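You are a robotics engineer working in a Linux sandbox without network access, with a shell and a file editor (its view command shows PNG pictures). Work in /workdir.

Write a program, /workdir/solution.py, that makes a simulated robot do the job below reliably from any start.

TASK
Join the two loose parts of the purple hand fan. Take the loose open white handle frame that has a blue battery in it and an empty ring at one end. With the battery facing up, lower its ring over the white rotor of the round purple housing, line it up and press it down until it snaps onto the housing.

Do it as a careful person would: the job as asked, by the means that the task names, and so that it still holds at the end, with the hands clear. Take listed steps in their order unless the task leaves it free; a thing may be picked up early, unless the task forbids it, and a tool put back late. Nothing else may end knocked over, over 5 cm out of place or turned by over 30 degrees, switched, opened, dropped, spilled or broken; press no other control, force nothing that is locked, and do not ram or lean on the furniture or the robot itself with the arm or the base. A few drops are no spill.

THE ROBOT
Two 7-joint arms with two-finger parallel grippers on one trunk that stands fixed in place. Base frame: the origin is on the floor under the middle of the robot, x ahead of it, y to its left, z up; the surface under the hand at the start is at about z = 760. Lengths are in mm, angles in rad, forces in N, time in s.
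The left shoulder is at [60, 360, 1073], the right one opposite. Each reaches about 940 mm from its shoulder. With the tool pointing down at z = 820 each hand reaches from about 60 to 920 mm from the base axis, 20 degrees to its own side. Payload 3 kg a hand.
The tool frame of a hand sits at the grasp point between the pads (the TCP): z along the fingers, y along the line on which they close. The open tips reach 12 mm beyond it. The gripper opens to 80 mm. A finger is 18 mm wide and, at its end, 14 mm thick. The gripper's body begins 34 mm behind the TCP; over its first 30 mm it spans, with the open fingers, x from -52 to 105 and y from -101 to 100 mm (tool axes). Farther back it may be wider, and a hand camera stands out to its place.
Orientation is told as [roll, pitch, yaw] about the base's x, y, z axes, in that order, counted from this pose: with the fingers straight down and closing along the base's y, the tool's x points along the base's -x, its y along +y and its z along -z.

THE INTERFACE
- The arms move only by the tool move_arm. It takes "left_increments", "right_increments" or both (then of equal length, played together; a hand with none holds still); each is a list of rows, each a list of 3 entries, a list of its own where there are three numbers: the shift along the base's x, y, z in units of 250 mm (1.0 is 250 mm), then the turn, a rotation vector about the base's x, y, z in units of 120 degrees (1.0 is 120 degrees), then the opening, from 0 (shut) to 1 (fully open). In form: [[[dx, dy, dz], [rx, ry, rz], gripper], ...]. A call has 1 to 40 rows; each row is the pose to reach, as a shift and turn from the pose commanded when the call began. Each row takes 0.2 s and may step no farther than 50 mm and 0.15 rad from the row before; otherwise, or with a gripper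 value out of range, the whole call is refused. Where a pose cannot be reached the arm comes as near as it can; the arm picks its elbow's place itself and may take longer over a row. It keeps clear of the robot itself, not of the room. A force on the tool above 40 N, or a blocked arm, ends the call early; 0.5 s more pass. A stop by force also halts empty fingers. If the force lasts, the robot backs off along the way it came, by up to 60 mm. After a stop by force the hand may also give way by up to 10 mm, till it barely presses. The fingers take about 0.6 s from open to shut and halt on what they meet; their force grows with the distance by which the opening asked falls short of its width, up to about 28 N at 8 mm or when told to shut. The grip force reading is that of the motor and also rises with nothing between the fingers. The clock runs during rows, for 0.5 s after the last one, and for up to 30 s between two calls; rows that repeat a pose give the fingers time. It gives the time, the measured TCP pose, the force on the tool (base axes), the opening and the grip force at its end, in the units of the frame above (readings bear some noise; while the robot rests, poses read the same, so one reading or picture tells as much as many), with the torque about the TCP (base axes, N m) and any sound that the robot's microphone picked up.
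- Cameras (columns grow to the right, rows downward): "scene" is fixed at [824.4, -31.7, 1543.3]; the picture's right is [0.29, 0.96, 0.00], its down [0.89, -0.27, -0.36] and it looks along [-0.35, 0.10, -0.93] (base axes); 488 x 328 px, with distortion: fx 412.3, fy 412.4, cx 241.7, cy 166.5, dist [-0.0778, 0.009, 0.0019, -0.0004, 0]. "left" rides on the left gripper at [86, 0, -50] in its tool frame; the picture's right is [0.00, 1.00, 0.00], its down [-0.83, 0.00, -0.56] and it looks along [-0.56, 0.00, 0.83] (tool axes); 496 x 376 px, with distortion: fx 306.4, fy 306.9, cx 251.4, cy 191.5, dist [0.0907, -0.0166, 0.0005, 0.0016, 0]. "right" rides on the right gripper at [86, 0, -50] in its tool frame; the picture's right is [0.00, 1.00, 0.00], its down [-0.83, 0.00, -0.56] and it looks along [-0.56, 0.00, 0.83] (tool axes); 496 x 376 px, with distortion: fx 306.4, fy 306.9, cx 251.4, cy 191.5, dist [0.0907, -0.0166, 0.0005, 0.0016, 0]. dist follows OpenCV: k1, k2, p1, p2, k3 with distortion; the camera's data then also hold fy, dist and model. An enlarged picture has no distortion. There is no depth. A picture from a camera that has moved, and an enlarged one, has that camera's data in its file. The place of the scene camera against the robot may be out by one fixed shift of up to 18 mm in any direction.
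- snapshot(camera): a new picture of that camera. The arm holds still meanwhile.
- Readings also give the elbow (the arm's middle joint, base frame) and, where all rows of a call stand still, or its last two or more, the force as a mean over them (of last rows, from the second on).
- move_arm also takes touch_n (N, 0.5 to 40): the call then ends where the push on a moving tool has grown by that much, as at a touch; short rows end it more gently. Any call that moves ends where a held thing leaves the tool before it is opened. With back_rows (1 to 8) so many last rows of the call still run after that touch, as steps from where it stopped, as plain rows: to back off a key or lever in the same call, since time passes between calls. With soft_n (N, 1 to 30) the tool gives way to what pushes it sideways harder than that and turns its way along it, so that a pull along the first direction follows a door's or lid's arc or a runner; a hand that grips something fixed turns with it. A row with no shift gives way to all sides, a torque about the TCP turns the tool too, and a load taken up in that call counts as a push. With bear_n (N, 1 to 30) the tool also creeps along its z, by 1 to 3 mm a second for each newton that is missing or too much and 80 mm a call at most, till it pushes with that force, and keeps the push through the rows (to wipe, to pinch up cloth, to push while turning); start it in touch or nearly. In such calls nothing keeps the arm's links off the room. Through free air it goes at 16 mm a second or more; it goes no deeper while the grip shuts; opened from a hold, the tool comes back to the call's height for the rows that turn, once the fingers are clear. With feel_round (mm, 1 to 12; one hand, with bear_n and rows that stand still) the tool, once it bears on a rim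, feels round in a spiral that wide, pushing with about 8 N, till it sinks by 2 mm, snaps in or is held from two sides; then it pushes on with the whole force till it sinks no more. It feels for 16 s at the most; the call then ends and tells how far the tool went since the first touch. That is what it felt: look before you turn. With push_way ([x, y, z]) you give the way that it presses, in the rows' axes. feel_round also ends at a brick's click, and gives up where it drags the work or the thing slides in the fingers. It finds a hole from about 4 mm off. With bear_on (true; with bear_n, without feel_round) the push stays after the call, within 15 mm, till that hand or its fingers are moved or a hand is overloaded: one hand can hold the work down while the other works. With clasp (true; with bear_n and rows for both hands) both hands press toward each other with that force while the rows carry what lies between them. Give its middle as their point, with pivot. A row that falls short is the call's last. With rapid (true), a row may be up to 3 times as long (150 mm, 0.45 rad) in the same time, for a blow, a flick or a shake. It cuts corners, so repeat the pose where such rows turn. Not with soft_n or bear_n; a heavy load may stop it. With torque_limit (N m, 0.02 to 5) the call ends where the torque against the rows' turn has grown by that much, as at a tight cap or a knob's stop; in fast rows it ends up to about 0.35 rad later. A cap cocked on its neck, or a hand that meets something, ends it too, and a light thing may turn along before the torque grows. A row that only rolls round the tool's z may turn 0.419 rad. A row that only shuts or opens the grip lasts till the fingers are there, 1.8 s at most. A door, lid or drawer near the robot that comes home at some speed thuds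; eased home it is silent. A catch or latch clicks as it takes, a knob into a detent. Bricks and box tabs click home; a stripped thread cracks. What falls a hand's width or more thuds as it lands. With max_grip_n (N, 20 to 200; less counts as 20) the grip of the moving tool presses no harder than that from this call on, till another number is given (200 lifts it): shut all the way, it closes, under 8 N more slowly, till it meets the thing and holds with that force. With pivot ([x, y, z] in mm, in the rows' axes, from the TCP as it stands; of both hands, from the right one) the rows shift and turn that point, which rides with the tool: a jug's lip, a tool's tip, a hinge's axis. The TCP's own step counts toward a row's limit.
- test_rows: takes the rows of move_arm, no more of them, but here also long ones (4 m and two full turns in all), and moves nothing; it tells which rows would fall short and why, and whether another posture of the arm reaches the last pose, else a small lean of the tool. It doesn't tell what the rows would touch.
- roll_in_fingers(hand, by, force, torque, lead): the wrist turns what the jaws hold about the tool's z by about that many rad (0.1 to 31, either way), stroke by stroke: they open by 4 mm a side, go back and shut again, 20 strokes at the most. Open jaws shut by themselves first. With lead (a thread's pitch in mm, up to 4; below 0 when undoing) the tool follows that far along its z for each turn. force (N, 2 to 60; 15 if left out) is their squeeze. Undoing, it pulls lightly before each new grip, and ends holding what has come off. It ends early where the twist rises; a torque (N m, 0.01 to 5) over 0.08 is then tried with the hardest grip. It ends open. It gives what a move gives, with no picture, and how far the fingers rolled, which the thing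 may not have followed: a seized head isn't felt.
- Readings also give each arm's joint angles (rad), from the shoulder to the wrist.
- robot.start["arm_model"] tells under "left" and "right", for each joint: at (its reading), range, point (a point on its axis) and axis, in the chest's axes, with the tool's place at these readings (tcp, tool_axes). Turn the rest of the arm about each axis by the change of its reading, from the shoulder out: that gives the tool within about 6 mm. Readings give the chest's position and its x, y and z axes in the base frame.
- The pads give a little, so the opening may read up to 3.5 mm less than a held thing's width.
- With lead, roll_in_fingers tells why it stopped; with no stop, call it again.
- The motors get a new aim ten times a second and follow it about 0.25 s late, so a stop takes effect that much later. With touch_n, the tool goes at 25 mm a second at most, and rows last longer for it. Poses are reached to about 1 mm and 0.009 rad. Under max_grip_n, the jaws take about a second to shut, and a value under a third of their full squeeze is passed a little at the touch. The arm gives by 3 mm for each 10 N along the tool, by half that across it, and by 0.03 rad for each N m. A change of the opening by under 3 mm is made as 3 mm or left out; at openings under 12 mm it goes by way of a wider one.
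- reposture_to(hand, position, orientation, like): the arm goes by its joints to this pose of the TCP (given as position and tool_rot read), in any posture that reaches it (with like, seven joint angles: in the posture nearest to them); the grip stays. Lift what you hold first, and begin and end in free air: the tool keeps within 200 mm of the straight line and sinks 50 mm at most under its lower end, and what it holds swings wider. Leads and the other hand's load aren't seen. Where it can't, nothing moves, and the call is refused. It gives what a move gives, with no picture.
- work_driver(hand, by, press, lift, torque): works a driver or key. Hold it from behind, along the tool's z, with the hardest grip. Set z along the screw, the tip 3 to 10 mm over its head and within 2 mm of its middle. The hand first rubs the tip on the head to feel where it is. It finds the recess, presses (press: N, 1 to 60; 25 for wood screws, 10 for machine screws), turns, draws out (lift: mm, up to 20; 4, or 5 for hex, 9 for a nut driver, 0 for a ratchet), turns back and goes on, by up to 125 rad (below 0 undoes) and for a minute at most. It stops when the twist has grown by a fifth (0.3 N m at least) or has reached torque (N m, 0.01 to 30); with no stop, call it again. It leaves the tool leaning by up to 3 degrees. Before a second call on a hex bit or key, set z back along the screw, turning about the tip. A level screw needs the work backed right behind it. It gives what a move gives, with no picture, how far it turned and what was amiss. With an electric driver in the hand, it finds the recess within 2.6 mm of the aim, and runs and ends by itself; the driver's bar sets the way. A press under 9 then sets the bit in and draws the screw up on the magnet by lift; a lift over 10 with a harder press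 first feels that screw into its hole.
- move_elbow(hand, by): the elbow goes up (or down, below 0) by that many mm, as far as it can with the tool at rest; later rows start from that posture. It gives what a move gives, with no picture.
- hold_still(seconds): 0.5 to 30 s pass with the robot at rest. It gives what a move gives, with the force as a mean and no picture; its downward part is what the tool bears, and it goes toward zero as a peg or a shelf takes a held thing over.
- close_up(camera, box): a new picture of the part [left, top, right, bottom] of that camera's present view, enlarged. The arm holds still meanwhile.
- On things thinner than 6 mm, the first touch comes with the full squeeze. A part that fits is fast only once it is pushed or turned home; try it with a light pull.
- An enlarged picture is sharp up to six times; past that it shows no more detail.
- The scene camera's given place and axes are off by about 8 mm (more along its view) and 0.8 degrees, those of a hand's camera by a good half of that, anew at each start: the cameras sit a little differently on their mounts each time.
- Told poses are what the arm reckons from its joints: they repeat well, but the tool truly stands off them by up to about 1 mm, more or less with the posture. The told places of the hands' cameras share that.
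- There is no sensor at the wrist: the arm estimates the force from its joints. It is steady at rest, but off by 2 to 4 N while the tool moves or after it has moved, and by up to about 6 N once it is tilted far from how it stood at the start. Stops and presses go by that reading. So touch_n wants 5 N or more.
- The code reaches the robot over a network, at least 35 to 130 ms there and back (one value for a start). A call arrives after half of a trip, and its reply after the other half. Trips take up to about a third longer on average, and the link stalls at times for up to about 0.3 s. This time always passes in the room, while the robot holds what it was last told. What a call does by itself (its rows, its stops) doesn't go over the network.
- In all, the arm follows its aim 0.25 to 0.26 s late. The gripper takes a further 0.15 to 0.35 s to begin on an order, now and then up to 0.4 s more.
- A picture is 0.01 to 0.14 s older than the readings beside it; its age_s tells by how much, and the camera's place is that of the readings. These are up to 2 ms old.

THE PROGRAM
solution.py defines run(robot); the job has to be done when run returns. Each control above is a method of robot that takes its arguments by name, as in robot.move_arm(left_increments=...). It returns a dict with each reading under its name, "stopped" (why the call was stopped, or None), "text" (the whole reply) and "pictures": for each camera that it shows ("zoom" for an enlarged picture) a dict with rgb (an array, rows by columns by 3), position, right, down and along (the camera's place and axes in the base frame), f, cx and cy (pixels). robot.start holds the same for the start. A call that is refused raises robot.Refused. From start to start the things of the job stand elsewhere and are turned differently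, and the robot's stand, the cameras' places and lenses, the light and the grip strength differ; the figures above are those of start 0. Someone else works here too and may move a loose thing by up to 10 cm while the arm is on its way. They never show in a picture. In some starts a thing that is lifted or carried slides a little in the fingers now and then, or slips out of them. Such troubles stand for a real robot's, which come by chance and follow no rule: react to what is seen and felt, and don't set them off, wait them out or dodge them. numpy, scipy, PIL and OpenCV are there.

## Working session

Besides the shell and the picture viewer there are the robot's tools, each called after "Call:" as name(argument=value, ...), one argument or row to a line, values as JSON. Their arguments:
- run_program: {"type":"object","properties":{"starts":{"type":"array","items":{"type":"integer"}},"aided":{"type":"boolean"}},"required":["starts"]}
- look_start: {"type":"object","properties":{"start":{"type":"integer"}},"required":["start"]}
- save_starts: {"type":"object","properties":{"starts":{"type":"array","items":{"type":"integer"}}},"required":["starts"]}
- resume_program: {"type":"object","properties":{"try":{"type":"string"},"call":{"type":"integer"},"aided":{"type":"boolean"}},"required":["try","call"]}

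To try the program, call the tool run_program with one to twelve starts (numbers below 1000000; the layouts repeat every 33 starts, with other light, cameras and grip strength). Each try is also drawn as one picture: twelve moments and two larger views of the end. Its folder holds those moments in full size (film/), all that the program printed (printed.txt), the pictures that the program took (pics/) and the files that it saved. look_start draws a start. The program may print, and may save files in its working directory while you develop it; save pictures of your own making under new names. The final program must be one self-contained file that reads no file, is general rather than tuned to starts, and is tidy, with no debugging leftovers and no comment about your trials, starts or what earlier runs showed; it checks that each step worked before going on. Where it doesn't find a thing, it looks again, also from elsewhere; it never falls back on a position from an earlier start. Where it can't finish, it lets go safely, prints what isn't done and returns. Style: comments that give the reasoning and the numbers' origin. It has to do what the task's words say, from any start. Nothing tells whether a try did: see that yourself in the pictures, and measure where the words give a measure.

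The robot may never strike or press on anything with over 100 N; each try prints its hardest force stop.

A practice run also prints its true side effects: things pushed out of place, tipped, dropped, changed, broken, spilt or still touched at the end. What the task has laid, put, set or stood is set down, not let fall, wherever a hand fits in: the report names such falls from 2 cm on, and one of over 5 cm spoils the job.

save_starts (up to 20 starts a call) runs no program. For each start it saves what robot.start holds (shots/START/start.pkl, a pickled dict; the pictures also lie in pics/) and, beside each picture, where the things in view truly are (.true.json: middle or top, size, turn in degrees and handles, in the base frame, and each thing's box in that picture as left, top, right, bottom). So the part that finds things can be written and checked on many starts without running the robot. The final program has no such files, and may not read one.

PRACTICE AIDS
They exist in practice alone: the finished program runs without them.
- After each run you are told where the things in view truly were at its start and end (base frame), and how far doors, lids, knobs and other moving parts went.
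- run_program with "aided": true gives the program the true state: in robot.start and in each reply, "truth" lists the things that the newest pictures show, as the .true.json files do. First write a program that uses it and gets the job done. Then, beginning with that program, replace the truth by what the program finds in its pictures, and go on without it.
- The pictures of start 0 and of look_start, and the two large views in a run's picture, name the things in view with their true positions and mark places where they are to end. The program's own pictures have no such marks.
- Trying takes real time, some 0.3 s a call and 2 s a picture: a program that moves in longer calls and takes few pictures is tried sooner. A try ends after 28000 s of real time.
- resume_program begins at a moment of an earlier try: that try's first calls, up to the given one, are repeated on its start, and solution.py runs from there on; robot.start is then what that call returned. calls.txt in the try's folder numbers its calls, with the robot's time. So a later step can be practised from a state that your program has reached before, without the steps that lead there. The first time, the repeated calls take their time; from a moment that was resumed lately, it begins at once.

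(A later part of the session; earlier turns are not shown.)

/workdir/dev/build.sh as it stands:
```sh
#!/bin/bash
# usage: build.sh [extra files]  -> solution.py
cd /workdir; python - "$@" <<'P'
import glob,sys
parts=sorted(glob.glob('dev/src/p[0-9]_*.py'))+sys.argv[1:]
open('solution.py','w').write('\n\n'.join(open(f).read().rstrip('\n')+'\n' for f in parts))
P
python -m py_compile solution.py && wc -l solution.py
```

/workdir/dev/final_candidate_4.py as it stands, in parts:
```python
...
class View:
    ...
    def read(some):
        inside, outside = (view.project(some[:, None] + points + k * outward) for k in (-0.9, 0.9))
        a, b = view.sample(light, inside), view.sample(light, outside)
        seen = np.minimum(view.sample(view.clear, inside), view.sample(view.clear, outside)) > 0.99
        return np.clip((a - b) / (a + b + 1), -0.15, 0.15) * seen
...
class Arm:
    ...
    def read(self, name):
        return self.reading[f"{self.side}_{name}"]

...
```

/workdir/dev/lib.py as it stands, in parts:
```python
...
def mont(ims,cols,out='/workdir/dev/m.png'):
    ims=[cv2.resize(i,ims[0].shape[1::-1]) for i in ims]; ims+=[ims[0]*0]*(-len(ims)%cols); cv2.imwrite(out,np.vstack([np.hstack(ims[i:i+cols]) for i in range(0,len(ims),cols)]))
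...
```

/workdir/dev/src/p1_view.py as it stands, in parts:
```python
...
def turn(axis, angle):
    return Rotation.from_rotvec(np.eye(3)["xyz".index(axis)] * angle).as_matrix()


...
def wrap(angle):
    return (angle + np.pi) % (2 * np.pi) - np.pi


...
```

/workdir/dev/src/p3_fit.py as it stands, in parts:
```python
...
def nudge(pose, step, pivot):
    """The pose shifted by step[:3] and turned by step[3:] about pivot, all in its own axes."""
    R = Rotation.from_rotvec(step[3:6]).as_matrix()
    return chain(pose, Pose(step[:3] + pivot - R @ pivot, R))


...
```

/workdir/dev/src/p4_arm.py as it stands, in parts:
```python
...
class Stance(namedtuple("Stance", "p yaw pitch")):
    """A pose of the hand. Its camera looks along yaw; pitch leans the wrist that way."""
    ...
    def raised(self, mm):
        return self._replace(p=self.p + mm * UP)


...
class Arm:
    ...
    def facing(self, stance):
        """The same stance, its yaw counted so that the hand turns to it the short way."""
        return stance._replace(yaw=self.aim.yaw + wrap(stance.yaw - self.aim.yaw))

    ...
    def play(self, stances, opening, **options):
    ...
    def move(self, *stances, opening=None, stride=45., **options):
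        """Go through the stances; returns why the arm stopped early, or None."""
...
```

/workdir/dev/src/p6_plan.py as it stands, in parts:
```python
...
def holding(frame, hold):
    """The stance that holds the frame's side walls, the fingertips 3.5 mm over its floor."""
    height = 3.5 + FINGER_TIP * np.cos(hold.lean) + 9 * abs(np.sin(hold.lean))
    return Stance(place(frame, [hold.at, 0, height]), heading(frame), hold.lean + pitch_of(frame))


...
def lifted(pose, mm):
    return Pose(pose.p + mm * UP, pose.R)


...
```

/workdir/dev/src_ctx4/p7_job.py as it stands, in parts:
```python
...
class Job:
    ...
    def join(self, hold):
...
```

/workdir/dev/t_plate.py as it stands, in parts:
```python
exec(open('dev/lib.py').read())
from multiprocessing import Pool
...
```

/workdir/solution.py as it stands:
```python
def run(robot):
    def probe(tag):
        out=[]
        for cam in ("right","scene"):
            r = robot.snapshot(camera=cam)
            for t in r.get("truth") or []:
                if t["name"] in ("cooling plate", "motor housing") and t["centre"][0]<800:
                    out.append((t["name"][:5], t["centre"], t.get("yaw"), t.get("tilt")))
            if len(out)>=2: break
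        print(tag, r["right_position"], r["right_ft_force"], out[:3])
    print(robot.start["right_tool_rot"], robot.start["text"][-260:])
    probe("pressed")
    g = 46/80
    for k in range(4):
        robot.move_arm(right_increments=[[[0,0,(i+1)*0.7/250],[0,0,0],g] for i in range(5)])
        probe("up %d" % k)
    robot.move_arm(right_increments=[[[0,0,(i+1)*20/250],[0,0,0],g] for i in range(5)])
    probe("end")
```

Call:
resume_program(
  try="066_start236",
  call=61,
  aided=true,
)

```text
start 236: the program crashed; ended at 150 s after 1 calls; force stops 0; side effects: cooler was pushed out of place; frame is still touched; picture: runs/068_start236/film.png
truly, at the start (base frame, mm): motor housing middle [690.0, -170.0, 773.0], turned 32.0 degrees; square hanging loop middle [664.0, -262.0, 761.0], turned 159.0 degrees; cooling plate middle [669.0, -210.0, 762.0], turned -34.0 degrees; fan rotor middle [690.0, -170.0, 793.0], turned to 0.0 degrees (shut 0.0, open 360.0); small screw middle [550.0, -450.0, 761.0], turned 16.0 degrees; motor lead middle [718.0, -200.0, 775.0]; small screw middle [557.0, -473.0, 761.0], turned 36.0 degrees; small screw middle [541.0, -480.0, 761.0], turned -159.0 degrees; small screw middle [564.0, -477.0, 761.0], turned -109.0 degrees; small screw middle [560.0, -479.0, 761.0], turned -123.0 degrees; small screw middle [553.0, -486.0, 761.0], turned -118.0 degrees; small screw middle [559.0, -488.0, 761.0], turned 50.0 degrees; small screw middle [566.0, -487.0, 761.0], turned 71.0 degrees; small screw middle [539.0, -494.0, 761.0], turned 36.0 degrees; small screw middle [571.0, -487.0, 761.0], turned 28.0 degrees; small screw middle [562.0, -494.0, 761.0], turned -23.0 degrees
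truly, at the end (base frame, mm): motor housing middle [691.0, -169.0, 773.0], turned 29.0 degrees; fan rotor middle [691.0, -169.0, 793.0], turned to 1.8 degrees (shut 0.0, open 360.0); cooling plate middle [674.0, -210.0, 762.0], turned -2.0 degrees; handle frame middle [719.0, -212.0, 783.0], turned 32.0 degrees; battery cell middle [737.0, -242.0, 784.0], turned 32.0 degrees; square hanging loop middle [664.0, -262.0, 761.0], turned 159.0 degrees; round hanging loop middle [871.0, -148.0, 769.0], turned -115.0 degrees; handle frame middle [950.0, -185.0, 781.0], turned -115.0 degrees; screw tray middle [780.0, -396.0, 773.0], turned -131.0 degrees; rear shell middle [950.0, -185.0, 793.0], turned -115.0 degrees; screw tray middle [705.0, -443.0, 773.0], turned -129.0 degrees; cooling plate middle [984.0, -170.0, 762.0], turned -153.0 degrees; fan rotor middle [995.0, -206.0, 796.0], turned to -0.0 degrees (shut 0.0, open 360.0); hand fan middle [997.0, -207.0, 776.0], turned -115.0 degrees; rear shell middle [769.0, 587.0, 663.0], turned 135.0 degrees; driver lever middle [484.0, -550.0, 802.0], turned to -0.0 degrees (shut 0.0, open 7.0)
truly, parts that move: fan rotor turns from 0 (shut) to 360 (open) degrees: 0 at the start, 0 to 0 on the way, 0 at the end; fan rotor turns from 0 (shut) to 360 (open) degrees: 0 at the start, 0 to 0 on the way, 0 at the end; fan rotor turns from 0 (shut) to 360 (open) degrees: -0 at the start, -0 to -0 on the way, -0 at the end; driver bit turns from 0 (shut) to 360 (open) degrees: 0 at the start, 0 to 0 on the way, 0 at the end; fan rotor turns from 0 (shut) to 360 (open) degrees: 0 at the start, 0 to 0 on the way, 0 at the end; fan rotor turns from 0 (shut) to 360 (open) degrees: 1.8 at the start, 1.8 to 1.8 on the way, 1.8 at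 the end; driver lever turns from 0 (shut) to 7 (open) degrees: -0 at the start, -0 to -0 on the way, -0 at the end
[0.003, 0.004, -1.011] , 0.2, 1073.1]
chest axes: [[1.0, 0.0, 0.0001], [0.0, 1.0, 0.0], [-0.0001, 0.0, 1.0]]
heard: snap
stopped in row 15 (right hand): the force on the tool changed by as much as was asked; the commanded pose now lies on the row's line, as far along as the tool got
Traceback (most recent call last):
  File "solution.py", line 12, in run
    probe("pressed")
    ~~~~~^^^^^^^^^^^
  File "solution.py", line 10, in probe
    print(tag, r["right_position"], r["right_ft_force"], out[:3])
               ~^^^^^^^^^^^^^^^^^^
KeyError: 'right_position'
```

```bash
cd /workdir && cat > dev/x_rel.py <<'E'
def run(robot):
    def probe(tag, m):
        out=[]
        r = robot.snapshot(camera="right")
        for t in r.get("truth") or []:
            if t["name"] in ("cooling plate", "motor housing","handle frame") and t["centre"][0]<800:
                out.append((t["name"][:3], t["centre"], t.get("yaw"), t.get("tilt")))
        print(tag, m["right_position"][2], m["right_ft_force"], m.get("heard"), sorted(out))
    probe("start", robot.start)
    g = 46/80
    for k in range(14):
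        m=robot.move_arm(right_increments=[[[0,0,-(i+1)*0.5/250],[0,0,0],g] for i in range(3)])
        probe("down %d" % k, m)
        if m.get("heard") or m["right_ft_force"][2]>24: break
    m=robot.move_arm(right_increments=[[[0,0,(i+1)*8/250],[0,0,0],g] for i in range(8)])
    probe("end", m)
E
cp dev/x_rel.py solution.py
```

```text
(no output)
```

Call:
resume_program(
  try="066_start236",
  call=60,
  aided=true,
)

```text
start 236: the program ran to its end; ended at 165 s after 29 calls; force stops 0; side effects: none; picture: runs/069_start236/film.png
truly, at the start (base frame, mm): motor housing middle [690.0, -170.0, 773.0], turned 32.0 degrees; square hanging loop middle [664.0, -262.0, 761.0], turned 159.0 degrees; cooling plate middle [669.0, -210.0, 762.0], turned -34.0 degrees; fan rotor middle [690.0, -170.0, 793.0], turned to 0.0 degrees (shut 0.0, open 360.0); small screw middle [550.0, -450.0, 761.0], turned 16.0 degrees; motor lead middle [718.0, -200.0, 775.0]; small screw middle [557.0, -473.0, 761.0], turned 36.0 degrees; small screw middle [541.0, -480.0, 761.0], turned -159.0 degrees; small screw middle [564.0, -477.0, 761.0], turned -109.0 degrees; small screw middle [560.0, -479.0, 761.0], turned -123.0 degrees; small screw middle [553.0, -486.0, 761.0], turned -118.0 degrees; small screw middle [559.0, -488.0, 761.0], turned 50.0 degrees; small screw middle [566.0, -487.0, 761.0], turned 71.0 degrees; small screw middle [539.0, -494.0, 761.0], turned 36.0 degrees; small screw middle [571.0, -487.0, 761.0], turned 28.0 degrees; small screw middle [562.0, -494.0, 761.0], turned -23.0 degrees
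truly, at the end (base frame, mm): motor housing middle [690.0, -168.0, 776.0], turned 32.0 degrees; fan rotor middle [692.0, -170.0, 796.0], turned to 0.8 degrees (shut 0.0, open 360.0); fan button middle [725.0, -191.0, 780.0], slid to -0.0 (shut 0.0, open 1.0); handle frame middle [718.0, -212.0, 781.0], turned 32.0 degrees; cooling plate middle [669.0, -205.0, 762.0], turned -29.0 degrees; motor plug middle [739.0, -202.0, 764.0], turned 14.0 degrees; battery cell middle [737.0, -242.0, 777.0], turned 32.0 degrees; square hanging loop middle [664.0, -262.0, 761.0], turned 159.0 degrees; round hanging loop middle [871.0, -148.0, 769.0], turned -115.0 degrees; handle frame middle [950.0, -185.0, 781.0], turned -115.0 degrees; screw tray middle [780.0, -396.0, 773.0], turned -131.0 degrees; rear shell middle [950.0, -185.0, 793.0], turned -115.0 degrees; screw tray middle [705.0, -443.0, 773.0], turned -129.0 degrees; cooling plate middle [984.0, -170.0, 762.0], turned -153.0 degrees; fan rotor middle [995.0, -206.0, 796.0], turned to -0.0 degrees (shut 0.0, open 360.0); hand fan middle [997.0, -207.0, 776.0], turned -115.0 degrees
truly, parts that move: fan rotor turns from 0 (shut) to 360 (open) degrees: 0 at the start, 0 to 0 on the way, 0 at the end; fan rotor turns from 0 (shut) to 360 (open) degrees: 0 at the start, 0 to 0 on the way, 0 at the end; fan rotor turns from 0 (shut) to 360 (open) degrees: -0 at the start, -0 to -0 on the way, -0 at the end; driver bit turns from 0 (shut) to 360 (open) degrees: 0 at the start, 0 to 0 on the way, 0 at the end; fan rotor turns from 0 (shut) to 360 (open) degrees: 0 at the start, 0 to 0 on the way, 0 at the end; fan rotor turns from 0 (shut) to 360 (open) degrees: 0.3 at the start, 0.3 to 0.3 on the way, 0.3 at the end;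 fan rotor turns from 0 (shut) to 360 (open) degrees: 0.4 at the start, 0.4 to 0.4 on the way, 0.4 at the end; fan rotor turns from 0 (shut) to 360 (open) degrees: 0.7 at the start, 0.7 to 0.7 on the way, 0.7 at the end
start 811.5 [-0.1, 0.4, 1.3] None [('coo', [669.0, -209.0, 762.0], -33.0, 0), ('han', [718.0, -213.0, 780.0], 32.0, 7), ('mot', [690.0, -169.0, 773.0], 32.0, 0)]
down 0 810.8 [0.0, 0.5, 1.1] None [('coo', [669.0, -209.0, 762.0], -33.0, 0), ('han', [718.0, -213.0, 780.0], 32.0, 7), ('mot', [690.0, -169.0, 773.0], 32.0, 0)]
down 1 808.4 [0.2, 0.2, 1.2] None [('coo', [669.0, -209.0, 762.0], -33.0, 0), ('han', [718.0, -213.0, 780.0], 32.0, 7), ('mot', [690.0, -169.0, 773.0], 32.0, 0)]
down 2 807.8 [0.0, 0.5, 1.2] None [('coo', [669.0, -209.0, 762.0], -33.0, 0), ('han', [718.0, -213.0, 780.0], 32.0, 7), ('mot', [690.0, -169.0, 773.0], 32.0, 0)]
down 3 806.2 [-0.4, 1.0, 3.7] None [('coo', [669.0, -206.0, 762.0], -30.0, 0), ('han', [715.0, -211.0, 781.0], 31.0, 6), ('mot', [689.0, -167.0, 774.0], 31.0, 2)]
down 4 805.2 [0.0, 0.7, 2.8] None [('coo', [669.0, -205.0, 762.0], -28.0, 0), ('han', [714.0, -210.0, 783.0], 30.0, 3), ('mot', [689.0, -166.0, 773.0], 30.0, 0)]
down 5 804.1 [-0.2, 1.0, 4.3] None [('coo', [669.0, -205.0, 762.0], -28.0, 0), ('han', [715.0, -211.0, 784.0], 30.0, 0), ('mot', [689.0, -166.0, 773.0], 30.0, 0)]
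down 6 804.0 [-0.3, 0.5, 5.6] None [('coo', [669.0, -205.0, 762.0], -28.0, 0), ('han', [715.0, -210.0, 784.0], 30.0, 0), ('mot', [689.0, -166.0, 773.0], 30.0, 0)]
down 7 803.9 [-2.1, -0.1, 9.7] None [('coo', [669.0, -205.0, 762.0], -29.0, 0), ('han', [715.0, -210.0, 784.0], 30.0, 0), ('mot', [689.0, -166.0, 773.0], 30.0, 0)]
down 8 803.9 [-2.4, 1.0, 11.4] None [('coo', [669.0, -205.0, 762.0], -29.0, 0), ('han', [715.0, -210.0, 784.0], 30.0, 0), ('mot', [689.0, -166.0, 773.0], 30.0, 0)]
down 9 803.8 [-2.2, -0.8, 14.6] None [('coo', [669.0, -205.0, 762.0], -29.0, 0), ('han', [716.0, -210.0, 784.0], 30.0, 0), ('mot', [689.0, -166.0, 773.0], 30.0, 0)]
down 10 803.8 [-2.2, 0.4, 16.3] None [('coo', [669.0, -205.0, 762.0], -29.0, 0), ('han', [716.0, -210.0, 784.0], 30.0, 0), ('mot', [690.0, -166.0, 773.0], 30.0, 0)]
down 11 803.6 [-2.8, 0.2, 18.0] None [('coo', [669.0, -205.0, 762.0], -29.0, 0), ('han', [716.0, -210.0, 784.0], 30.0, 1), ('mot', [690.0, -166.0, 773.0], 30.0, 0)]
down 12 802.4 [-3.2, -0.2, 20.4] snap [('coo', [669.0, -205.0, 762.0], -29.0, 0), ('han', [716.0, -210.0, 783.0], 30.0, 0), ('mot', [690.0, -166.0, 773.0], 30.0, 0)]
end 857.0 [-0.1, -0.2, -0.1] None [('coo', [669.0, -205.0, 762.0], -29.0, 2), ('han', [718.0, -212.0, 781.0], 32.0, 7), ('mot', [690.0, -168.0, 776.0], 32.0, 7)]
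```

```bash
cd /workdir && cat > dev/x_rel.py <<'E'
import numpy as np
def run(robot):
    yaw=robot.start["right_tool_rot"][2]; U=np.array([np.cos(yaw),np.sin(yaw),0]); V=np.array([-U[1],U[0],0]); Z=np.array([0,0,1.])
    O=np.array([690,-170,760.]); g=46/80
    def probe(tag, m):
        out=[]
        r = robot.snapshot(camera="right")
        for t in r.get("truth") or []:
            if t["name"] in ("cooling plate", "motor housing","handle frame") and t["centre"][0]<800:
                d=np.array(t["centre"])-O
                out.append("%s u%.0f v%.0f y%.0f t%.0f"%(t["name"][:3], d@U, d@V, t["yaw"], t["tilt"]))
        d=np.array(m["right_position"])-O
        print(tag, "tcp u%.1f v%.1f z%.1f"%(d@U,d@V,d[2]), m["right_ft_force"], m.get("heard") or '', sorted(out))
    def go(*pts):
        return robot.move_arm(right_increments=[[list(p/250),[0,0,0],g] for p in pts])
    probe("start", robot.start)
    for name,stride,du in (("slow",0.5,0),("slow+",0.5,3),("slow-",0.5,-3),("fast",1.5,0),("fast+",1.5,3),("fast-",1.5,-3)):
        zs=np.arange(stride,8.01,stride)
        pts=[-z*Z+du*U*np.clip((z-4)/3.5,0,1) for z in zs]
        probe(name+" down", go(*pts,pts[-1]))
        probe(name+" up  ", go(*[p-pts[-1] for p in pts[::-1]],-pts[-1],-pts[-1]))
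    go(*[k*10*Z for k in range(1,6)])
E
cp dev/x_rel.py solution.py
```

```text
(no output)
```

Call:
resume_program(
  try="066_start236",
  call=60,
  aided=true,
)

```text
start 236: the program ran to its end; ended at 185 s after 26 calls; force stops 0; side effects: none; picture: runs/070_start236/film.png
truly, at the start (base frame, mm): motor housing middle [690.0, -170.0, 773.0], turned 32.0 degrees; square hanging loop middle [664.0, -262.0, 761.0], turned 159.0 degrees; cooling plate middle [669.0, -210.0, 762.0], turned -34.0 degrees; fan rotor middle [690.0, -170.0, 793.0], turned to 0.0 degrees (shut 0.0, open 360.0); small screw middle [550.0, -450.0, 761.0], turned 16.0 degrees; motor lead middle [718.0, -200.0, 775.0]; small screw middle [557.0, -473.0, 761.0], turned 36.0 degrees; small screw middle [541.0, -480.0, 761.0], turned -159.0 degrees; small screw middle [564.0, -477.0, 761.0], turned -109.0 degrees; small screw middle [560.0, -479.0, 761.0], turned -123.0 degrees; small screw middle [553.0, -486.0, 761.0], turned -118.0 degrees; small screw middle [559.0, -488.0, 761.0], turned 50.0 degrees; small screw middle [566.0, -487.0, 761.0], turned 71.0 degrees; small screw middle [539.0, -494.0, 761.0], turned 36.0 degrees; small screw middle [571.0, -487.0, 761.0], turned 28.0 degrees; small screw middle [562.0, -494.0, 761.0], turned -23.0 degrees
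truly, at the end (base frame, mm): motor housing middle [689.0, -170.0, 773.0], turned 2.0 degrees; fan rotor middle [689.0, -170.0, 793.0], turned to 23.3 degrees (shut 0.0, open 360.0); motor lead middle [699.0, -205.0, 771.0]; cooling plate lead middle [662.0, -185.0, 766.0]; handle frame middle [689.0, -222.0, 780.0], turned -1.0 degrees; cooling plate middle [655.0, -197.0, 762.0], turned -27.0 degrees; motor plug middle [720.0, -217.0, 764.0], turned 4.0 degrees; battery cell middle [688.0, -257.0, 777.0], turned -1.0 degrees; square hanging loop middle [664.0, -262.0, 761.0], turned 159.0 degrees; round hanging loop middle [871.0, -148.0, 769.0], turned -115.0 degrees; handle frame middle [950.0, -185.0, 781.0], turned -115.0 degrees; screw tray middle [780.0, -396.0, 773.0], turned -131.0 degrees; rear shell middle [950.0, -185.0, 793.0], turned -115.0 degrees; screw tray middle [705.0, -443.0, 773.0], turned -129.0 degrees; cooling plate middle [984.0, -170.0, 762.0], turned -153.0 degrees; fan rotor middle [995.0, -206.0, 796.0], turned to -0.0 degrees (shut 0.0, open 360.0)
truly, parts that move: fan rotor turns from 0 (shut) to 360 (open) degrees: 0 at the start, 0 to 0 on the way, 0 at the end; fan rotor turns from 0 (shut) to 360 (open) degrees: 0 at the start, -0.8 to 0 on the way, -0.8 at the end; fan rotor turns from 0 (shut) to 360 (open) degrees: -0 at the start, -0 to -0 on the way, -0 at the end; fan rotor turns from 0 (shut) to 360 (open) degrees: -0.6 at the start, -0.6 to -0.6 on the way, -0.6 at the end; fan rotor turns from 0 (shut) to 360 (open) degrees: -0.5 at the start, -0.5 to -0.5 on the way, -0.5 at the end; fan rotor turns from 0 (shut) to 360 (open) degrees: -0.5 at the start, -0.8 to -0.5 on the way, -0.8 at the end; fan rotor turns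 from 0 (shut) to 360 (open) degrees: 20.5 at the start, 20.5 to 20.5 on the way, 20.5 at the end; fan rotor turns from 0 (shut) to 360 (open) degrees: 19 at the start, 19 to 19.3 on the way, 19.3 at the end
start tcp u1.4 v0.7 z51.5 [-0.1, 0.4, 1.3]  ['coo u22 v-39 y-33 t0', 'han u51 v1 y32 t7', 'mot u-1 v1 y32 t0']
slow down tcp u0.8 v0.8 z44.7 [-0.7, 0.8, 2.8]  ['coo u18 v-39 y-50 t0', 'han u53 v1 y32 t1', 'mot u1 v0 y32 t0']
slow up   tcp u0.9 v0.9 z51.8 [-0.8, 0.7, 0.0]  ['coo u18 v-39 y-50 t0', 'han u53 v1 y32 t7', 'mot u1 v1 y32 t0']
slow+ down tcp u4.1 v0.9 z44.5 [-1.7, 0.3, 2.5]  ['coo u18 v-39 y-50 t0', 'han u52 v0 y32 t1', 'mot u1 v1 y32 t0']
slow+ up   tcp u1.3 v0.6 z51.7 [-0.9, 0.1, 0.0]  ['coo u18 v-39 y-50 t0', 'han u52 v-0 y31 t7', 'mot u-0 v1 y31 t0']
slow- down tcp u-1.7 v1.1 z45.6 [-0.7, 0.2, 4.6]  ['coo u18 v-39 y-50 t0', 'han u51 v0 y31 t3', 'mot u-0 v1 y32 t0']
slow- up   tcp u1.4 v1.0 z51.9 [-0.8, 0.9, 0.0]  ['coo u18 v-39 y-50 t0', 'han u51 v0 y31 t7', 'mot u-1 v1 y32 t0']
fast down tcp u0.9 v1.2 z45.2 [-0.6, 0.9, 2.7]  ['coo u18 v-39 y-50 t0', 'han u51 v0 y31 t2', 'mot u-1 v1 y32 t0']
fast up   tcp u1.1 v0.8 z52.4 [0.0, 0.6, 0.2]  ['coo u18 v-39 y-50 t0', 'han u50 v-1 y31 t7', 'mot u-1 v1 y32 t0']
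fast+ down tcp u3.8 v1.2 z44.9 [0.1, 1.3, 2.0]  ['coo u11 v-43 y-27 t0', 'han u46 v-31 y-1 t7', 'mot u2 v-2 y2 t2']
fast+ up   tcp u1.5 v1.1 z52.4 [-0.1, 0.1, -0.1]  ['coo u10 v-44 y-27 t0', 'han u45 v-30 y0 t7', 'mot u1 v-3 y3 t0']
fast- down tcp u-1.7 v0.6 z44.5 [0.3, -0.1, 1.6]  ['coo u10 v-44 y-27 t0', 'han u46 v-31 y-1 t9', 'mot u1 v-3 y2 t0']
fast- up   tcp u0.7 v1.3 z51.8 [0.3, 0.5, -0.4]  ['coo u4 v-44 y-27 t0', 'han u44 v-28 y-1 t7', 'mot u-1 v-1 y2 t0']
```

```bash
cd /workdir && cat > dev/x_rel.py <<'E'
import numpy as np
def run(robot):
    g=46/80
    robot.move_arm(right_increments=[[[0,0,-3.0/250],[0,0,0],g]]*2)
    for k in range(8):
        r=robot.snapshot(camera="right")
        m=robot.move_arm(right_increments=[[[0,0,-0.7/250],[0,0,0],g]]*2)
        print(k,m["right_position"],m["right_ft_force"],m["right_moment"],[(t["name"][:3], t["centre"], t.get("yaw"), t.get("tilt")) for t in m.get("truth") or r["truth"] if t["name"] in ("cooling plate", "motor housing","handle frame") and t["centre"][0]<800])
    robot.move_arm(right_increments=[[[0,0,(i+1)*8/250],[0,0,0],g] for i in range(8)])
E
cp dev/x_rel.py solution.py
```

```text
(no output)
```

Call:
resume_program(
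  try="066_start236",
  call=60,
  aided=true,
)

```text
start 236: the program ran to its end; ended at 158 s after 18 calls; force stops 0; side effects: none; picture: runs/071_start236/film.png
truly, at the start (base frame, mm): motor housing middle [690.0, -170.0, 773.0], turned 32.0 degrees; square hanging loop middle [664.0, -262.0, 761.0], turned 159.0 degrees; cooling plate middle [669.0, -210.0, 762.0], turned -34.0 degrees; fan rotor middle [690.0, -170.0, 793.0], turned to 0.0 degrees (shut 0.0, open 360.0); small screw middle [550.0, -450.0, 761.0], turned 16.0 degrees; motor lead middle [718.0, -200.0, 775.0]; small screw middle [557.0, -473.0, 761.0], turned 36.0 degrees; small screw middle [541.0, -480.0, 761.0], turned -159.0 degrees; small screw middle [564.0, -477.0, 761.0], turned -109.0 degrees; small screw middle [560.0, -479.0, 761.0], turned -123.0 degrees; small screw middle [553.0, -486.0, 761.0], turned -118.0 degrees; small screw middle [559.0, -488.0, 761.0], turned 50.0 degrees; small screw middle [566.0, -487.0, 761.0], turned 71.0 degrees; small screw middle [539.0, -494.0, 761.0], turned 36.0 degrees; small screw middle [571.0, -487.0, 761.0], turned 28.0 degrees; small screw middle [562.0, -494.0, 761.0], turned -23.0 degrees
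truly, at the end (base frame, mm): motor housing middle [690.0, -169.0, 773.0], turned 33.0 degrees; fan rotor middle [690.0, -169.0, 793.0], turned to -0.1 degrees (shut 0.0, open 360.0); fan button middle [725.0, -192.0, 780.0], slid to -0.0 (shut 0.0, open 1.0); handle frame middle [718.0, -213.0, 780.0], turned 32.0 degrees; cooling plate middle [669.0, -209.0, 762.0], turned -33.0 degrees; motor plug middle [740.0, -203.0, 764.0], turned 16.0 degrees; battery cell middle [737.0, -242.0, 777.0], turned 32.0 degrees; square hanging loop middle [664.0, -262.0, 761.0], turned 159.0 degrees; round hanging loop middle [871.0, -148.0, 769.0], turned -115.0 degrees; handle frame middle [950.0, -185.0, 781.0], turned -115.0 degrees; screw tray middle [780.0, -396.0, 773.0], turned -131.0 degrees; fan button middle [955.0, -207.0, 780.0], slid to -0.0 (shut 0.0, open 1.0); rear shell middle [950.0, -185.0, 793.0], turned -115.0 degrees; screw tray middle [705.0, -443.0, 773.0], turned -129.0 degrees; cooling plate middle [984.0, -170.0, 762.0], turned -153.0 degrees; fan rotor middle [995.0, -206.0, 796.0], turned to -0.0 degrees (shut 0.0, open 360.0)
truly, parts that move: fan rotor turns from 0 (shut) to 360 (open) degrees: 0 at the start, 0 to 0 on the way, 0 at the end; fan rotor turns from 0 (shut) to 360 (open) degrees: 0 at the start, -0.1 to 0 on the way, -0.1 at the end; fan rotor turns from 0 (shut) to 360 (open) degrees: -0 at the start, -0 to -0 on the way, -0 at the end; fan rotor turns from 0 (shut) to 360 (open) degrees: -0.1 at the start, -0.1 to -0.1 on the way, -0.1 at the end; fan rotor turns from 0 (shut) to 360 (open) degrees: -0.1 at the start, -0.1 to -0.1 on the way, -0.1 at the end; fan button slides from 0 (shut) to 1 (open) mm: -0 at the start, -0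 to -0 on the way, -0 at the end
0 [691.6, -170.9, 807.8] [-0.4, 0.0, 1.2] [-0.08, 0.06, -0.07] [('mot', [690.0, -169.0, 773.0], 32.0, 0), ('coo', [669.0, -209.0, 762.0], -33.0, 0), ('han', [718.0, -213.0, 780.0], 32.0, 7)]
1 [691.7, -171.0, 807.9] [-0.3, -0.1, 1.4] [-0.06, 0.05, -0.07] [('mot', [690.0, -169.0, 773.0], 32.0, 0), ('coo', [669.0, -209.0, 762.0], -33.0, 0), ('han', [718.0, -213.0, 780.0], 32.0, 7)]
2 [691.7, -170.9, 807.3] [-0.5, 0.0, 2.4] [-0.06, 0.07, 0.02] [('mot', [690.0, -170.0, 774.0], 32.0, 2), ('coo', [669.0, -209.0, 762.0], -33.0, 0), ('han', [718.0, -213.0, 782.0], 33.0, 6)]
3 [691.2, -170.5, 806.8] [-0.5, 0.4, 2.7] [0.03, 0.07, 0.08] [('mot', [690.0, -170.0, 774.0], 32.0, 2), ('coo', [669.0, -209.0, 762.0], -33.0, 0), ('han', [718.0, -213.0, 782.0], 33.0, 5)]
4 [691.4, -170.6, 806.2] [-0.4, 0.5, 2.7] [0.12, 0.09, 0.05] [('mot', [690.0, -170.0, 773.0], 32.0, 1), ('coo', [669.0, -209.0, 762.0], -33.0, 0), ('han', [718.0, -213.0, 783.0], 33.0, 4)]
5 [691.3, -170.5, 805.7] [-0.3, 0.6, 2.8] [0.13, 0.1, 0.07] [('mot', [690.0, -170.0, 773.0], 32.0, 0), ('coo', [669.0, -209.0, 762.0], -33.0, 0), ('han', [718.0, -213.0, 783.0], 33.0, 3)]
6 [691.1, -170.4, 804.9] [-0.1, 0.3, 2.9] [0.05, 0.08, 0.08] [('mot', [690.0, -170.0, 773.0], 32.0, 0), ('coo', [669.0, -209.0, 762.0], -33.0, 0), ('han', [718.0, -213.0, 784.0], 33.0, 2)]
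7 [691.2, -170.2, 804.1] [-0.2, -0.4, 4.1] [0.1, -0.04, 0.1] [('mot', [690.0, -170.0, 773.0], 32.0, 0), ('coo', [669.0, -209.0, 762.0], -33.0, 0), ('han', [718.0, -213.0, 784.0], 33.0, 0)]
```

```bash
cd /workdir && cp dev/final_candidate_4.py solution.py && ls runs/071_start236/pics | grep png | tr '\n' ' '; python - <<'E'
exec(open('dev/lib.py').read())
ps=sorted(glob.glob('runs/071_start236/pics/*_right.png'))[-8:]
ims=[]
for p in (ps[0],ps[3],ps[5],ps[7]):
    im=cv2.imread(p)[130:376,70:430]; im=cv2.resize(im,None,fx=2,fy=2,interpolation=cv2.INTER_CUBIC); cv2.putText(im,p[-13:],(5,20),0,0.6,(0,255,255),2); ims.append(im)
mont(ims,2)
E
```

```text
080_right.png 082_right.png 084_right.png 086_right.png 088_right.png 091_right.png 093_right.png 095_right.png 
```

View /workdir/dev/m.png

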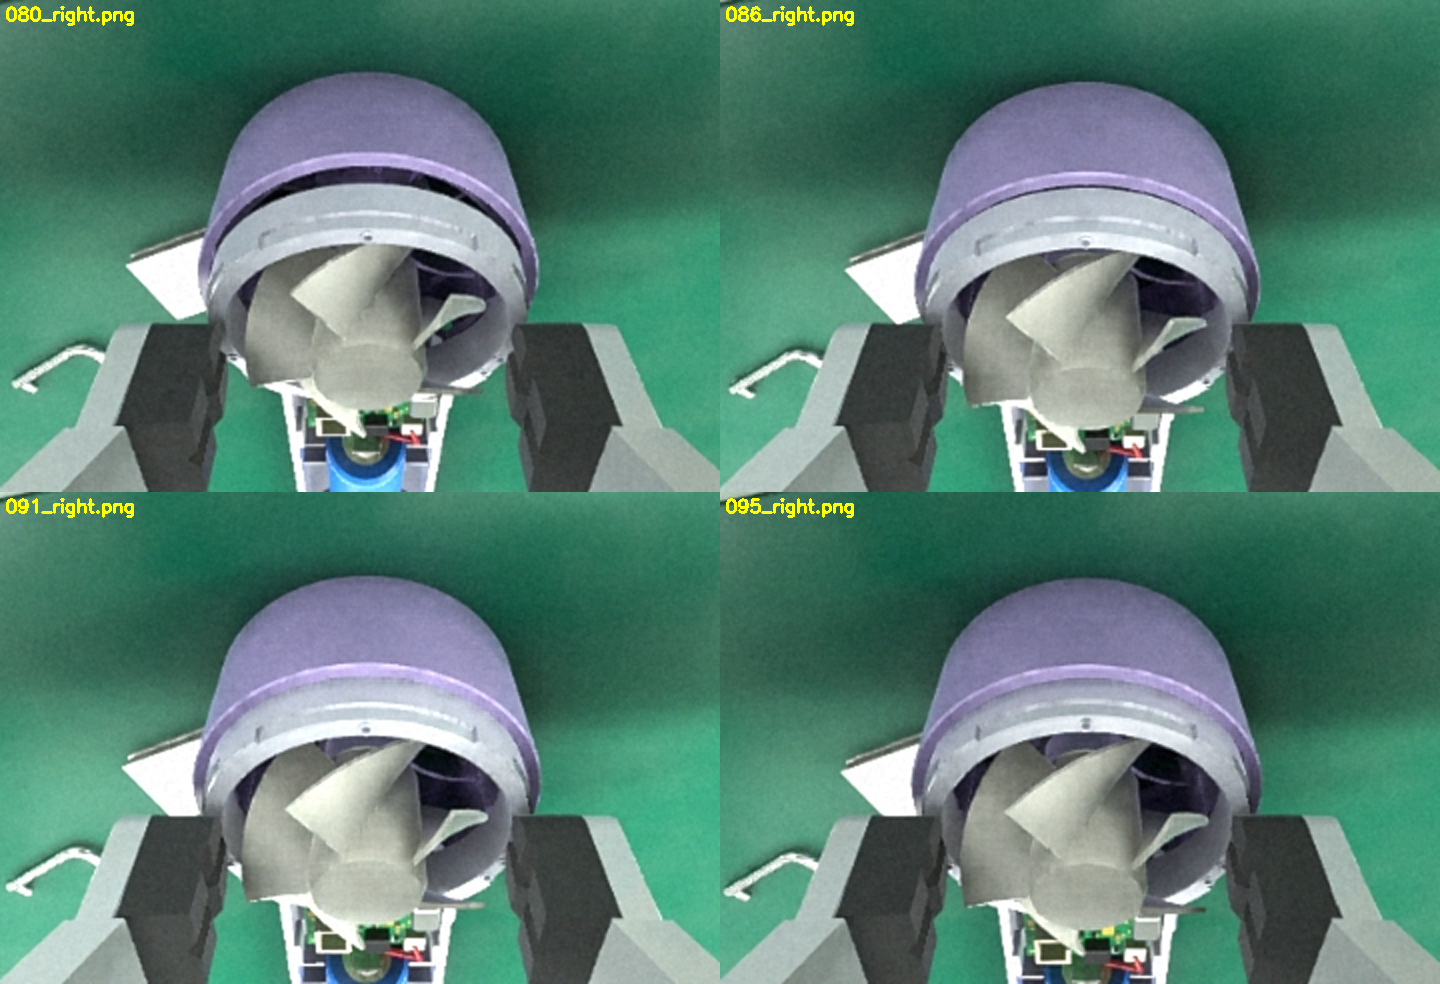

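```bash
cd /workdir && cat > dev/x_rel.py <<'E'
def run(robot):
    arm=Arm(robot,"right"); rng=np.random.default_rng(1)
    def state():
        T={t["name"]:t for t in robot.snapshot(camera="right")["truth"] if t["centre"][0]<800}
        h,f=T["motor housing"],T["handle frame"]; c=T.get("cooling plate",{"yaw":0})
        return np.array(h["centre"][:2]+[760.]),RAD(f["yaw"]-90),c["yaw"],f["tilt"]
    res={}
    s=state()
    for k in range(10):
        for name,gap,du in (("46",46,0),("43",43,0),("43+4",43,4),("46+4",46,4)):
            p,yaw,c,_=s
            st=arm.facing(Stance(p+42.6*UP+du*way(yaw)+rng.normal(0,0.5)*way(yaw+np.pi/2),yaw,0.))
            arm.move(st.raised(9),opening=50.,stride=8); arm.play([arm.aim]*3,gap)
            arm.move(st.raised(0.5),stride=1.5,touch_n=8)
            arm.move(st.raised(9),stride=3)
            t=state()
            res.setdefault(name,[]).append("%.0f/%.0f/%.0f"%(np.linalg.norm(t[0]-p),np.degrees(wrap(t[1]-yaw)),t[2]-c)); s=t
    for n in res: print(n," ".join(res[n]))
    arm.move(arm.aim.raised(50))
E
dev/build.sh dev/x_rel.py
```

```text
1747 solution.py
```

Call:
resume_program(
  try="066_start236",
  call=60,
  aided=true,
)

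```text
start 236: the program ran to its end; ended at 390 s after 202 calls; force stops 0; side effects: none; picture: runs/072_start236/film.png
truly, at the start (base frame, mm): motor housing middle [690.0, -170.0, 773.0], turned 32.0 degrees; square hanging loop middle [664.0, -262.0, 761.0], turned 159.0 degrees; cooling plate middle [669.0, -210.0, 762.0], turned -34.0 degrees; fan rotor middle [690.0, -170.0, 793.0], turned to 0.0 degrees (shut 0.0, open 360.0); small screw middle [550.0, -450.0, 761.0], turned 16.0 degrees; motor lead middle [718.0, -200.0, 775.0]; small screw middle [557.0, -473.0, 761.0], turned 36.0 degrees; small screw middle [541.0, -480.0, 761.0], turned -159.0 degrees; small screw middle [564.0, -477.0, 761.0], turned -109.0 degrees; small screw middle [560.0, -479.0, 761.0], turned -123.0 degrees; small screw middle [553.0, -486.0, 761.0], turned -118.0 degrees; small screw middle [559.0, -488.0, 761.0], turned 50.0 degrees; small screw middle [566.0, -487.0, 761.0], turned 71.0 degrees; small screw middle [539.0, -494.0, 761.0], turned 36.0 degrees; small screw middle [571.0, -487.0, 761.0], turned 28.0 degrees; small screw middle [562.0, -494.0, 761.0], turned -23.0 degrees
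truly, at the end (base frame, mm): motor housing middle [687.0, -163.0, 773.0], turned 27.0 degrees; fan rotor middle [687.0, -163.0, 793.0], turned to 1.4 degrees (shut 0.0, open 360.0); fan button middle [718.0, -190.0, 780.0], slid to -0.0 (shut 0.0, open 1.0); motor lead middle [710.0, -192.0, 771.0]; handle frame middle [708.0, -210.0, 780.0], turned 24.0 degrees; cooling plate middle [666.0, -200.0, 762.0], turned -19.0 degrees; motor plug middle [733.0, -200.0, 764.0], turned 15.0 degrees; battery cell middle [722.0, -241.0, 777.0], turned 24.0 degrees; square hanging loop middle [664.0, -262.0, 761.0], turned 159.0 degrees; round hanging loop middle [871.0, -148.0, 769.0], turned -115.0 degrees; handle frame middle [950.0, -185.0, 781.0], turned -115.0 degrees; screw tray middle [780.0, -396.0, 773.0], turned -131.0 degrees; rear shell middle [950.0, -185.0, 793.0], turned -115.0 degrees; screw tray middle [705.0, -443.0, 773.0], turned -129.0 degrees; cooling plate middle [984.0, -170.0, 762.0], turned -153.0 degrees; fan rotor middle [995.0, -206.0, 796.0], turned to -0.0 degrees (shut 0.0, open 360.0)
truly, parts that move: fan rotor turns from 0 (shut) to 360 (open) degrees: 0 at the start, 0 to 0 on the way, 0 at the end; fan rotor turns from 0 (shut) to 360 (open) degrees: 0 at the start, 0 to 0 on the way, 0 at the end; fan rotor turns from 0 (shut) to 360 (open) degrees: -0 at the start, -0 to -0 on the way, -0 at the end; fan rotor turns from 0 (shut) to 360 (open) degrees: 0.1 at the start, 0.1 to 0.1 on the way, 0.1 at the end; fan rotor turns from 0 (shut) to 360 (open) degrees: 0.1 at the start, 0.1 to 0.1 on the way, 0.1 at the end; fan rotor turns from 0 (shut) to 360 (open) degrees: -0.2 at the start, -0.2 to -0.2 on the way, -0.2 at the end; fan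 rotor turns from 0 (shut) to 360 (open) degrees: -0.2 at the start, -0.2 to 1.4 on the way, 1.3 at the end; fan rotor turns from 0 (shut) to 360 (open) degrees: -0 at the start, -0 to 1.3 on the way, 0.9 at the end
46 1/-1/2 0/0/1 1/0/0 0/0/0 0/0/0 0/0/0 1/-1/0 0/0/0 0/0/0 0/1/0
43 1/0/1 1/-8/3 0/0/1 0/0/0 0/0/0 0/-1/0 0/0/0 0/0/0 0/1/0 0/-1/0
43+4 1/2/1 0/0/0 0/0/0 0/0/1 1/0/0 0/0/0 2/1/2 0/0/0 0/0/0 0/0/1
46+4 0/-1/0 0/0/0 0/0/0 0/1/0 0/0/0 0/0/1 0/0/0 0/0/0 0/-1/0 0/0/0
```

```bash
cd /workdir && cat > dev/x_rel.py <<'E'
def run(robot):
    arm=Arm(robot,"right"); rng=np.random.default_rng(2)
    def state():
        T={t["name"]:t for t in robot.snapshot(camera="right")["truth"] if t["centre"][0]<800}
        h,f=T["motor housing"],T["handle frame"]; c=T.get("cooling plate",{"yaw":0})
        return np.array(h["centre"][:2]+[760.]),RAD(f["yaw"]-90),c["yaw"],f["tilt"]
    res={}
    s=state(); hold=Hold(arm,0.,GRIP_AT)
    for k in range(10):
        for name,du,gentle in (("now",0,0),("follow",-2.5,0),("gentle",0,1)):
            p,yaw,c,_=s; H=Pose(p,turn("z",yaw)); level=lifted(H,SEAT_Z)
            tilted=nudge(level,np.array([0,0,0,0,RAD(7),0]),np.array([RIM_OUT,0,0]))
            g=arm.facing(holding(tilted,hold)); up=arm.facing(holding(level,hold))
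            arm.move(arm.aim.raised(15),g.raised(45),g.raised(12),opening=NARROW); arm.move(g,stride=6,touch_n=8); arm.play([arm.aim]*5,0.)
            arm.move(up.raised(-0.5),stride=1)
            if gentle: arm.move(g,stride=1)
            arm.play([arm.aim]*5,NARROW); arm.move(arm.aim.raised(45),stride=8)
            st=arm.facing(Stance(p+42.6*UP,yaw,0.)); arm.move(st.raised(25)); p2,yaw,c2,_=state()
            st=arm.facing(Stance(p2+42.6*UP+1.0*way(yaw)+rng.normal(0,0.5)*way(yaw+np.pi/2),yaw,0.))
            arm.move(st.raised(9),stride=8)
            end=st._replace(p=st.p+du*way(yaw))
            arm.move(st.raised(4.5),end.raised(0),stride=1.5,touch_n=8)
            arm.move(arm.aim.raised(12),stride=4)
            t=state()
            res.setdefault(name,[]).append("(%.0f,%.0f)%.0f/%.0f/%.0f"%(np.linalg.norm(p2-p),c2-c,np.linalg.norm(t[0]-p2),np.degrees(wrap(t[1]-yaw)),t[2]-c2)); s=t
    for n in res: print(n," ".join(res[n]))
    arm.move(arm.aim.raised(50))
E
dev/build.sh dev/x_rel.py
```

```text
1755 solution.py
```

Call:
resume_program(
  try="066_start236",
  call=60,
  aided=true,
)

```text
start 236: the program ran to its end; ended at 658 s after 372 calls; force stops 0; side effects: none; picture: runs/073_start236/film.png
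truly, at the start (base frame, mm): motor housing middle [690.0, -170.0, 773.0], turned 32.0 degrees; square hanging loop middle [664.0, -262.0, 761.0], turned 159.0 degrees; cooling plate middle [669.0, -210.0, 762.0], turned -34.0 degrees; fan rotor middle [690.0, -170.0, 793.0], turned to 0.0 degrees (shut 0.0, open 360.0); small screw middle [550.0, -450.0, 761.0], turned 16.0 degrees; motor lead middle [718.0, -200.0, 775.0]; small screw middle [557.0, -473.0, 761.0], turned 36.0 degrees; small screw middle [541.0, -480.0, 761.0], turned -159.0 degrees; small screw middle [564.0, -477.0, 761.0], turned -109.0 degrees; small screw middle [560.0, -479.0, 761.0], turned -123.0 degrees; small screw middle [553.0, -486.0, 761.0], turned -118.0 degrees; small screw middle [559.0, -488.0, 761.0], turned 50.0 degrees; small screw middle [566.0, -487.0, 761.0], turned 71.0 degrees; small screw middle [539.0, -494.0, 761.0], turned 36.0 degrees; small screw middle [571.0, -487.0, 761.0], turned 28.0 degrees; small screw middle [562.0, -494.0, 761.0], turned -23.0 degrees
truly, at the end (base frame, mm): motor housing middle [686.0, -158.0, 776.0], turned 27.0 degrees; fan rotor middle [687.0, -161.0, 796.0], turned to 1.7 degrees (shut 0.0, open 360.0); fan button middle [718.0, -186.0, 780.0], slid to -0.0 (shut 0.0, open 1.0); cooling plate middle [665.0, -193.0, 762.0], turned -16.0 degrees; handle frame middle [708.0, -206.0, 781.0], turned 25.0 degrees; motor plug middle [729.0, -199.0, 764.0], turned 9.0 degrees; battery cell middle [723.0, -237.0, 777.0], turned 25.0 degrees; square hanging loop middle [664.0, -262.0, 761.0], turned 159.0 degrees; round hanging loop middle [871.0, -148.0, 769.0], turned -115.0 degrees; handle frame middle [950.0, -185.0, 781.0], turned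 -115.0 degrees; screw tray middle [780.0, -396.0, 773.0], turned -131.0 degrees; rear shell middle [950.0, -185.0, 793.0], turned -115.0 degrees; screw tray middle [705.0, -443.0, 773.0], turned -129.0 degrees; cooling plate middle [984.0, -170.0, 762.0], turned -153.0 degrees; fan rotor middle [995.0, -206.0, 796.0], turned to -0.0 degrees (shut 0.0, open 360.0); hand fan middle [997.0, -207.0, 776.0], turned -115.0 degrees
truly, parts that move: fan rotor turns from 0 (shut) to 360 (open) degrees: 0 at the start, 0 to 0 on the way, 0 at the end; fan rotor turns from 0 (shut) to 360 (open) degrees: 0 at the start, 0 to 0.2 on the way, 0.2 at the end; fan rotor turns from 0 (shut) to 360 (open) degrees: -0 at the start, -0 to -0 on the way, -0 at the end; fan rotor turns from 0 (shut) to 360 (open) degrees: 2.7 at the start, 2.7 to 2.8 on the way, 2.8 at the end; fan rotor turns from 0 (shut) to 360 (open) degrees: 2.3 at the start, 2.2 to 2.3 on the way, 2.2 at the end; fan rotor turns from 0 (shut) to 360 (open) degrees: 2.2 at the start, 2.2 to 2.2 on the way, 2.2 at the end; fan rotor turns from 0 (shut) to 360 (open) degrees: 2.2 at the start, 2.2 to 2.5 on the way, 2.4 at the end; fan rotor turns from 0 (shut) to 360 (open) degrees: 2.3 at the start, 2.2 to 2.3 on the way, 2.3 at the end
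now (0,1)1/0/1 (0,2)0/0/1 (0,1)0/1/0 (0,0)0/1/0 (0,0)0/0/0 (0,2)1/0/0 (0,1)1/1/0 (1,1)0/0/0 (1,1)0/0/0 (1,-1)0/0/-1
follow (0,0)1/0/1 (1,0)1/-1/1 (0,0)2/-1/1 (1,0)0/0/0 (0,0)1/0/0 (0,0)0/-1/1 (0,1)1/0/0 (0,0)1/0/0 (1,0)0/0/0 (2,-3)1/1/0
gentle (1,1)0/-1/1 (0,1)0/0/0 (1,0)0/1/1 (1,0)0/0/1 (0,0)0/0/0 (1,0)0/1/0 (1,1)0/0/0 (0,0)0/1/0 (1,1)2/0/0 (0,-1)0/0/0
```

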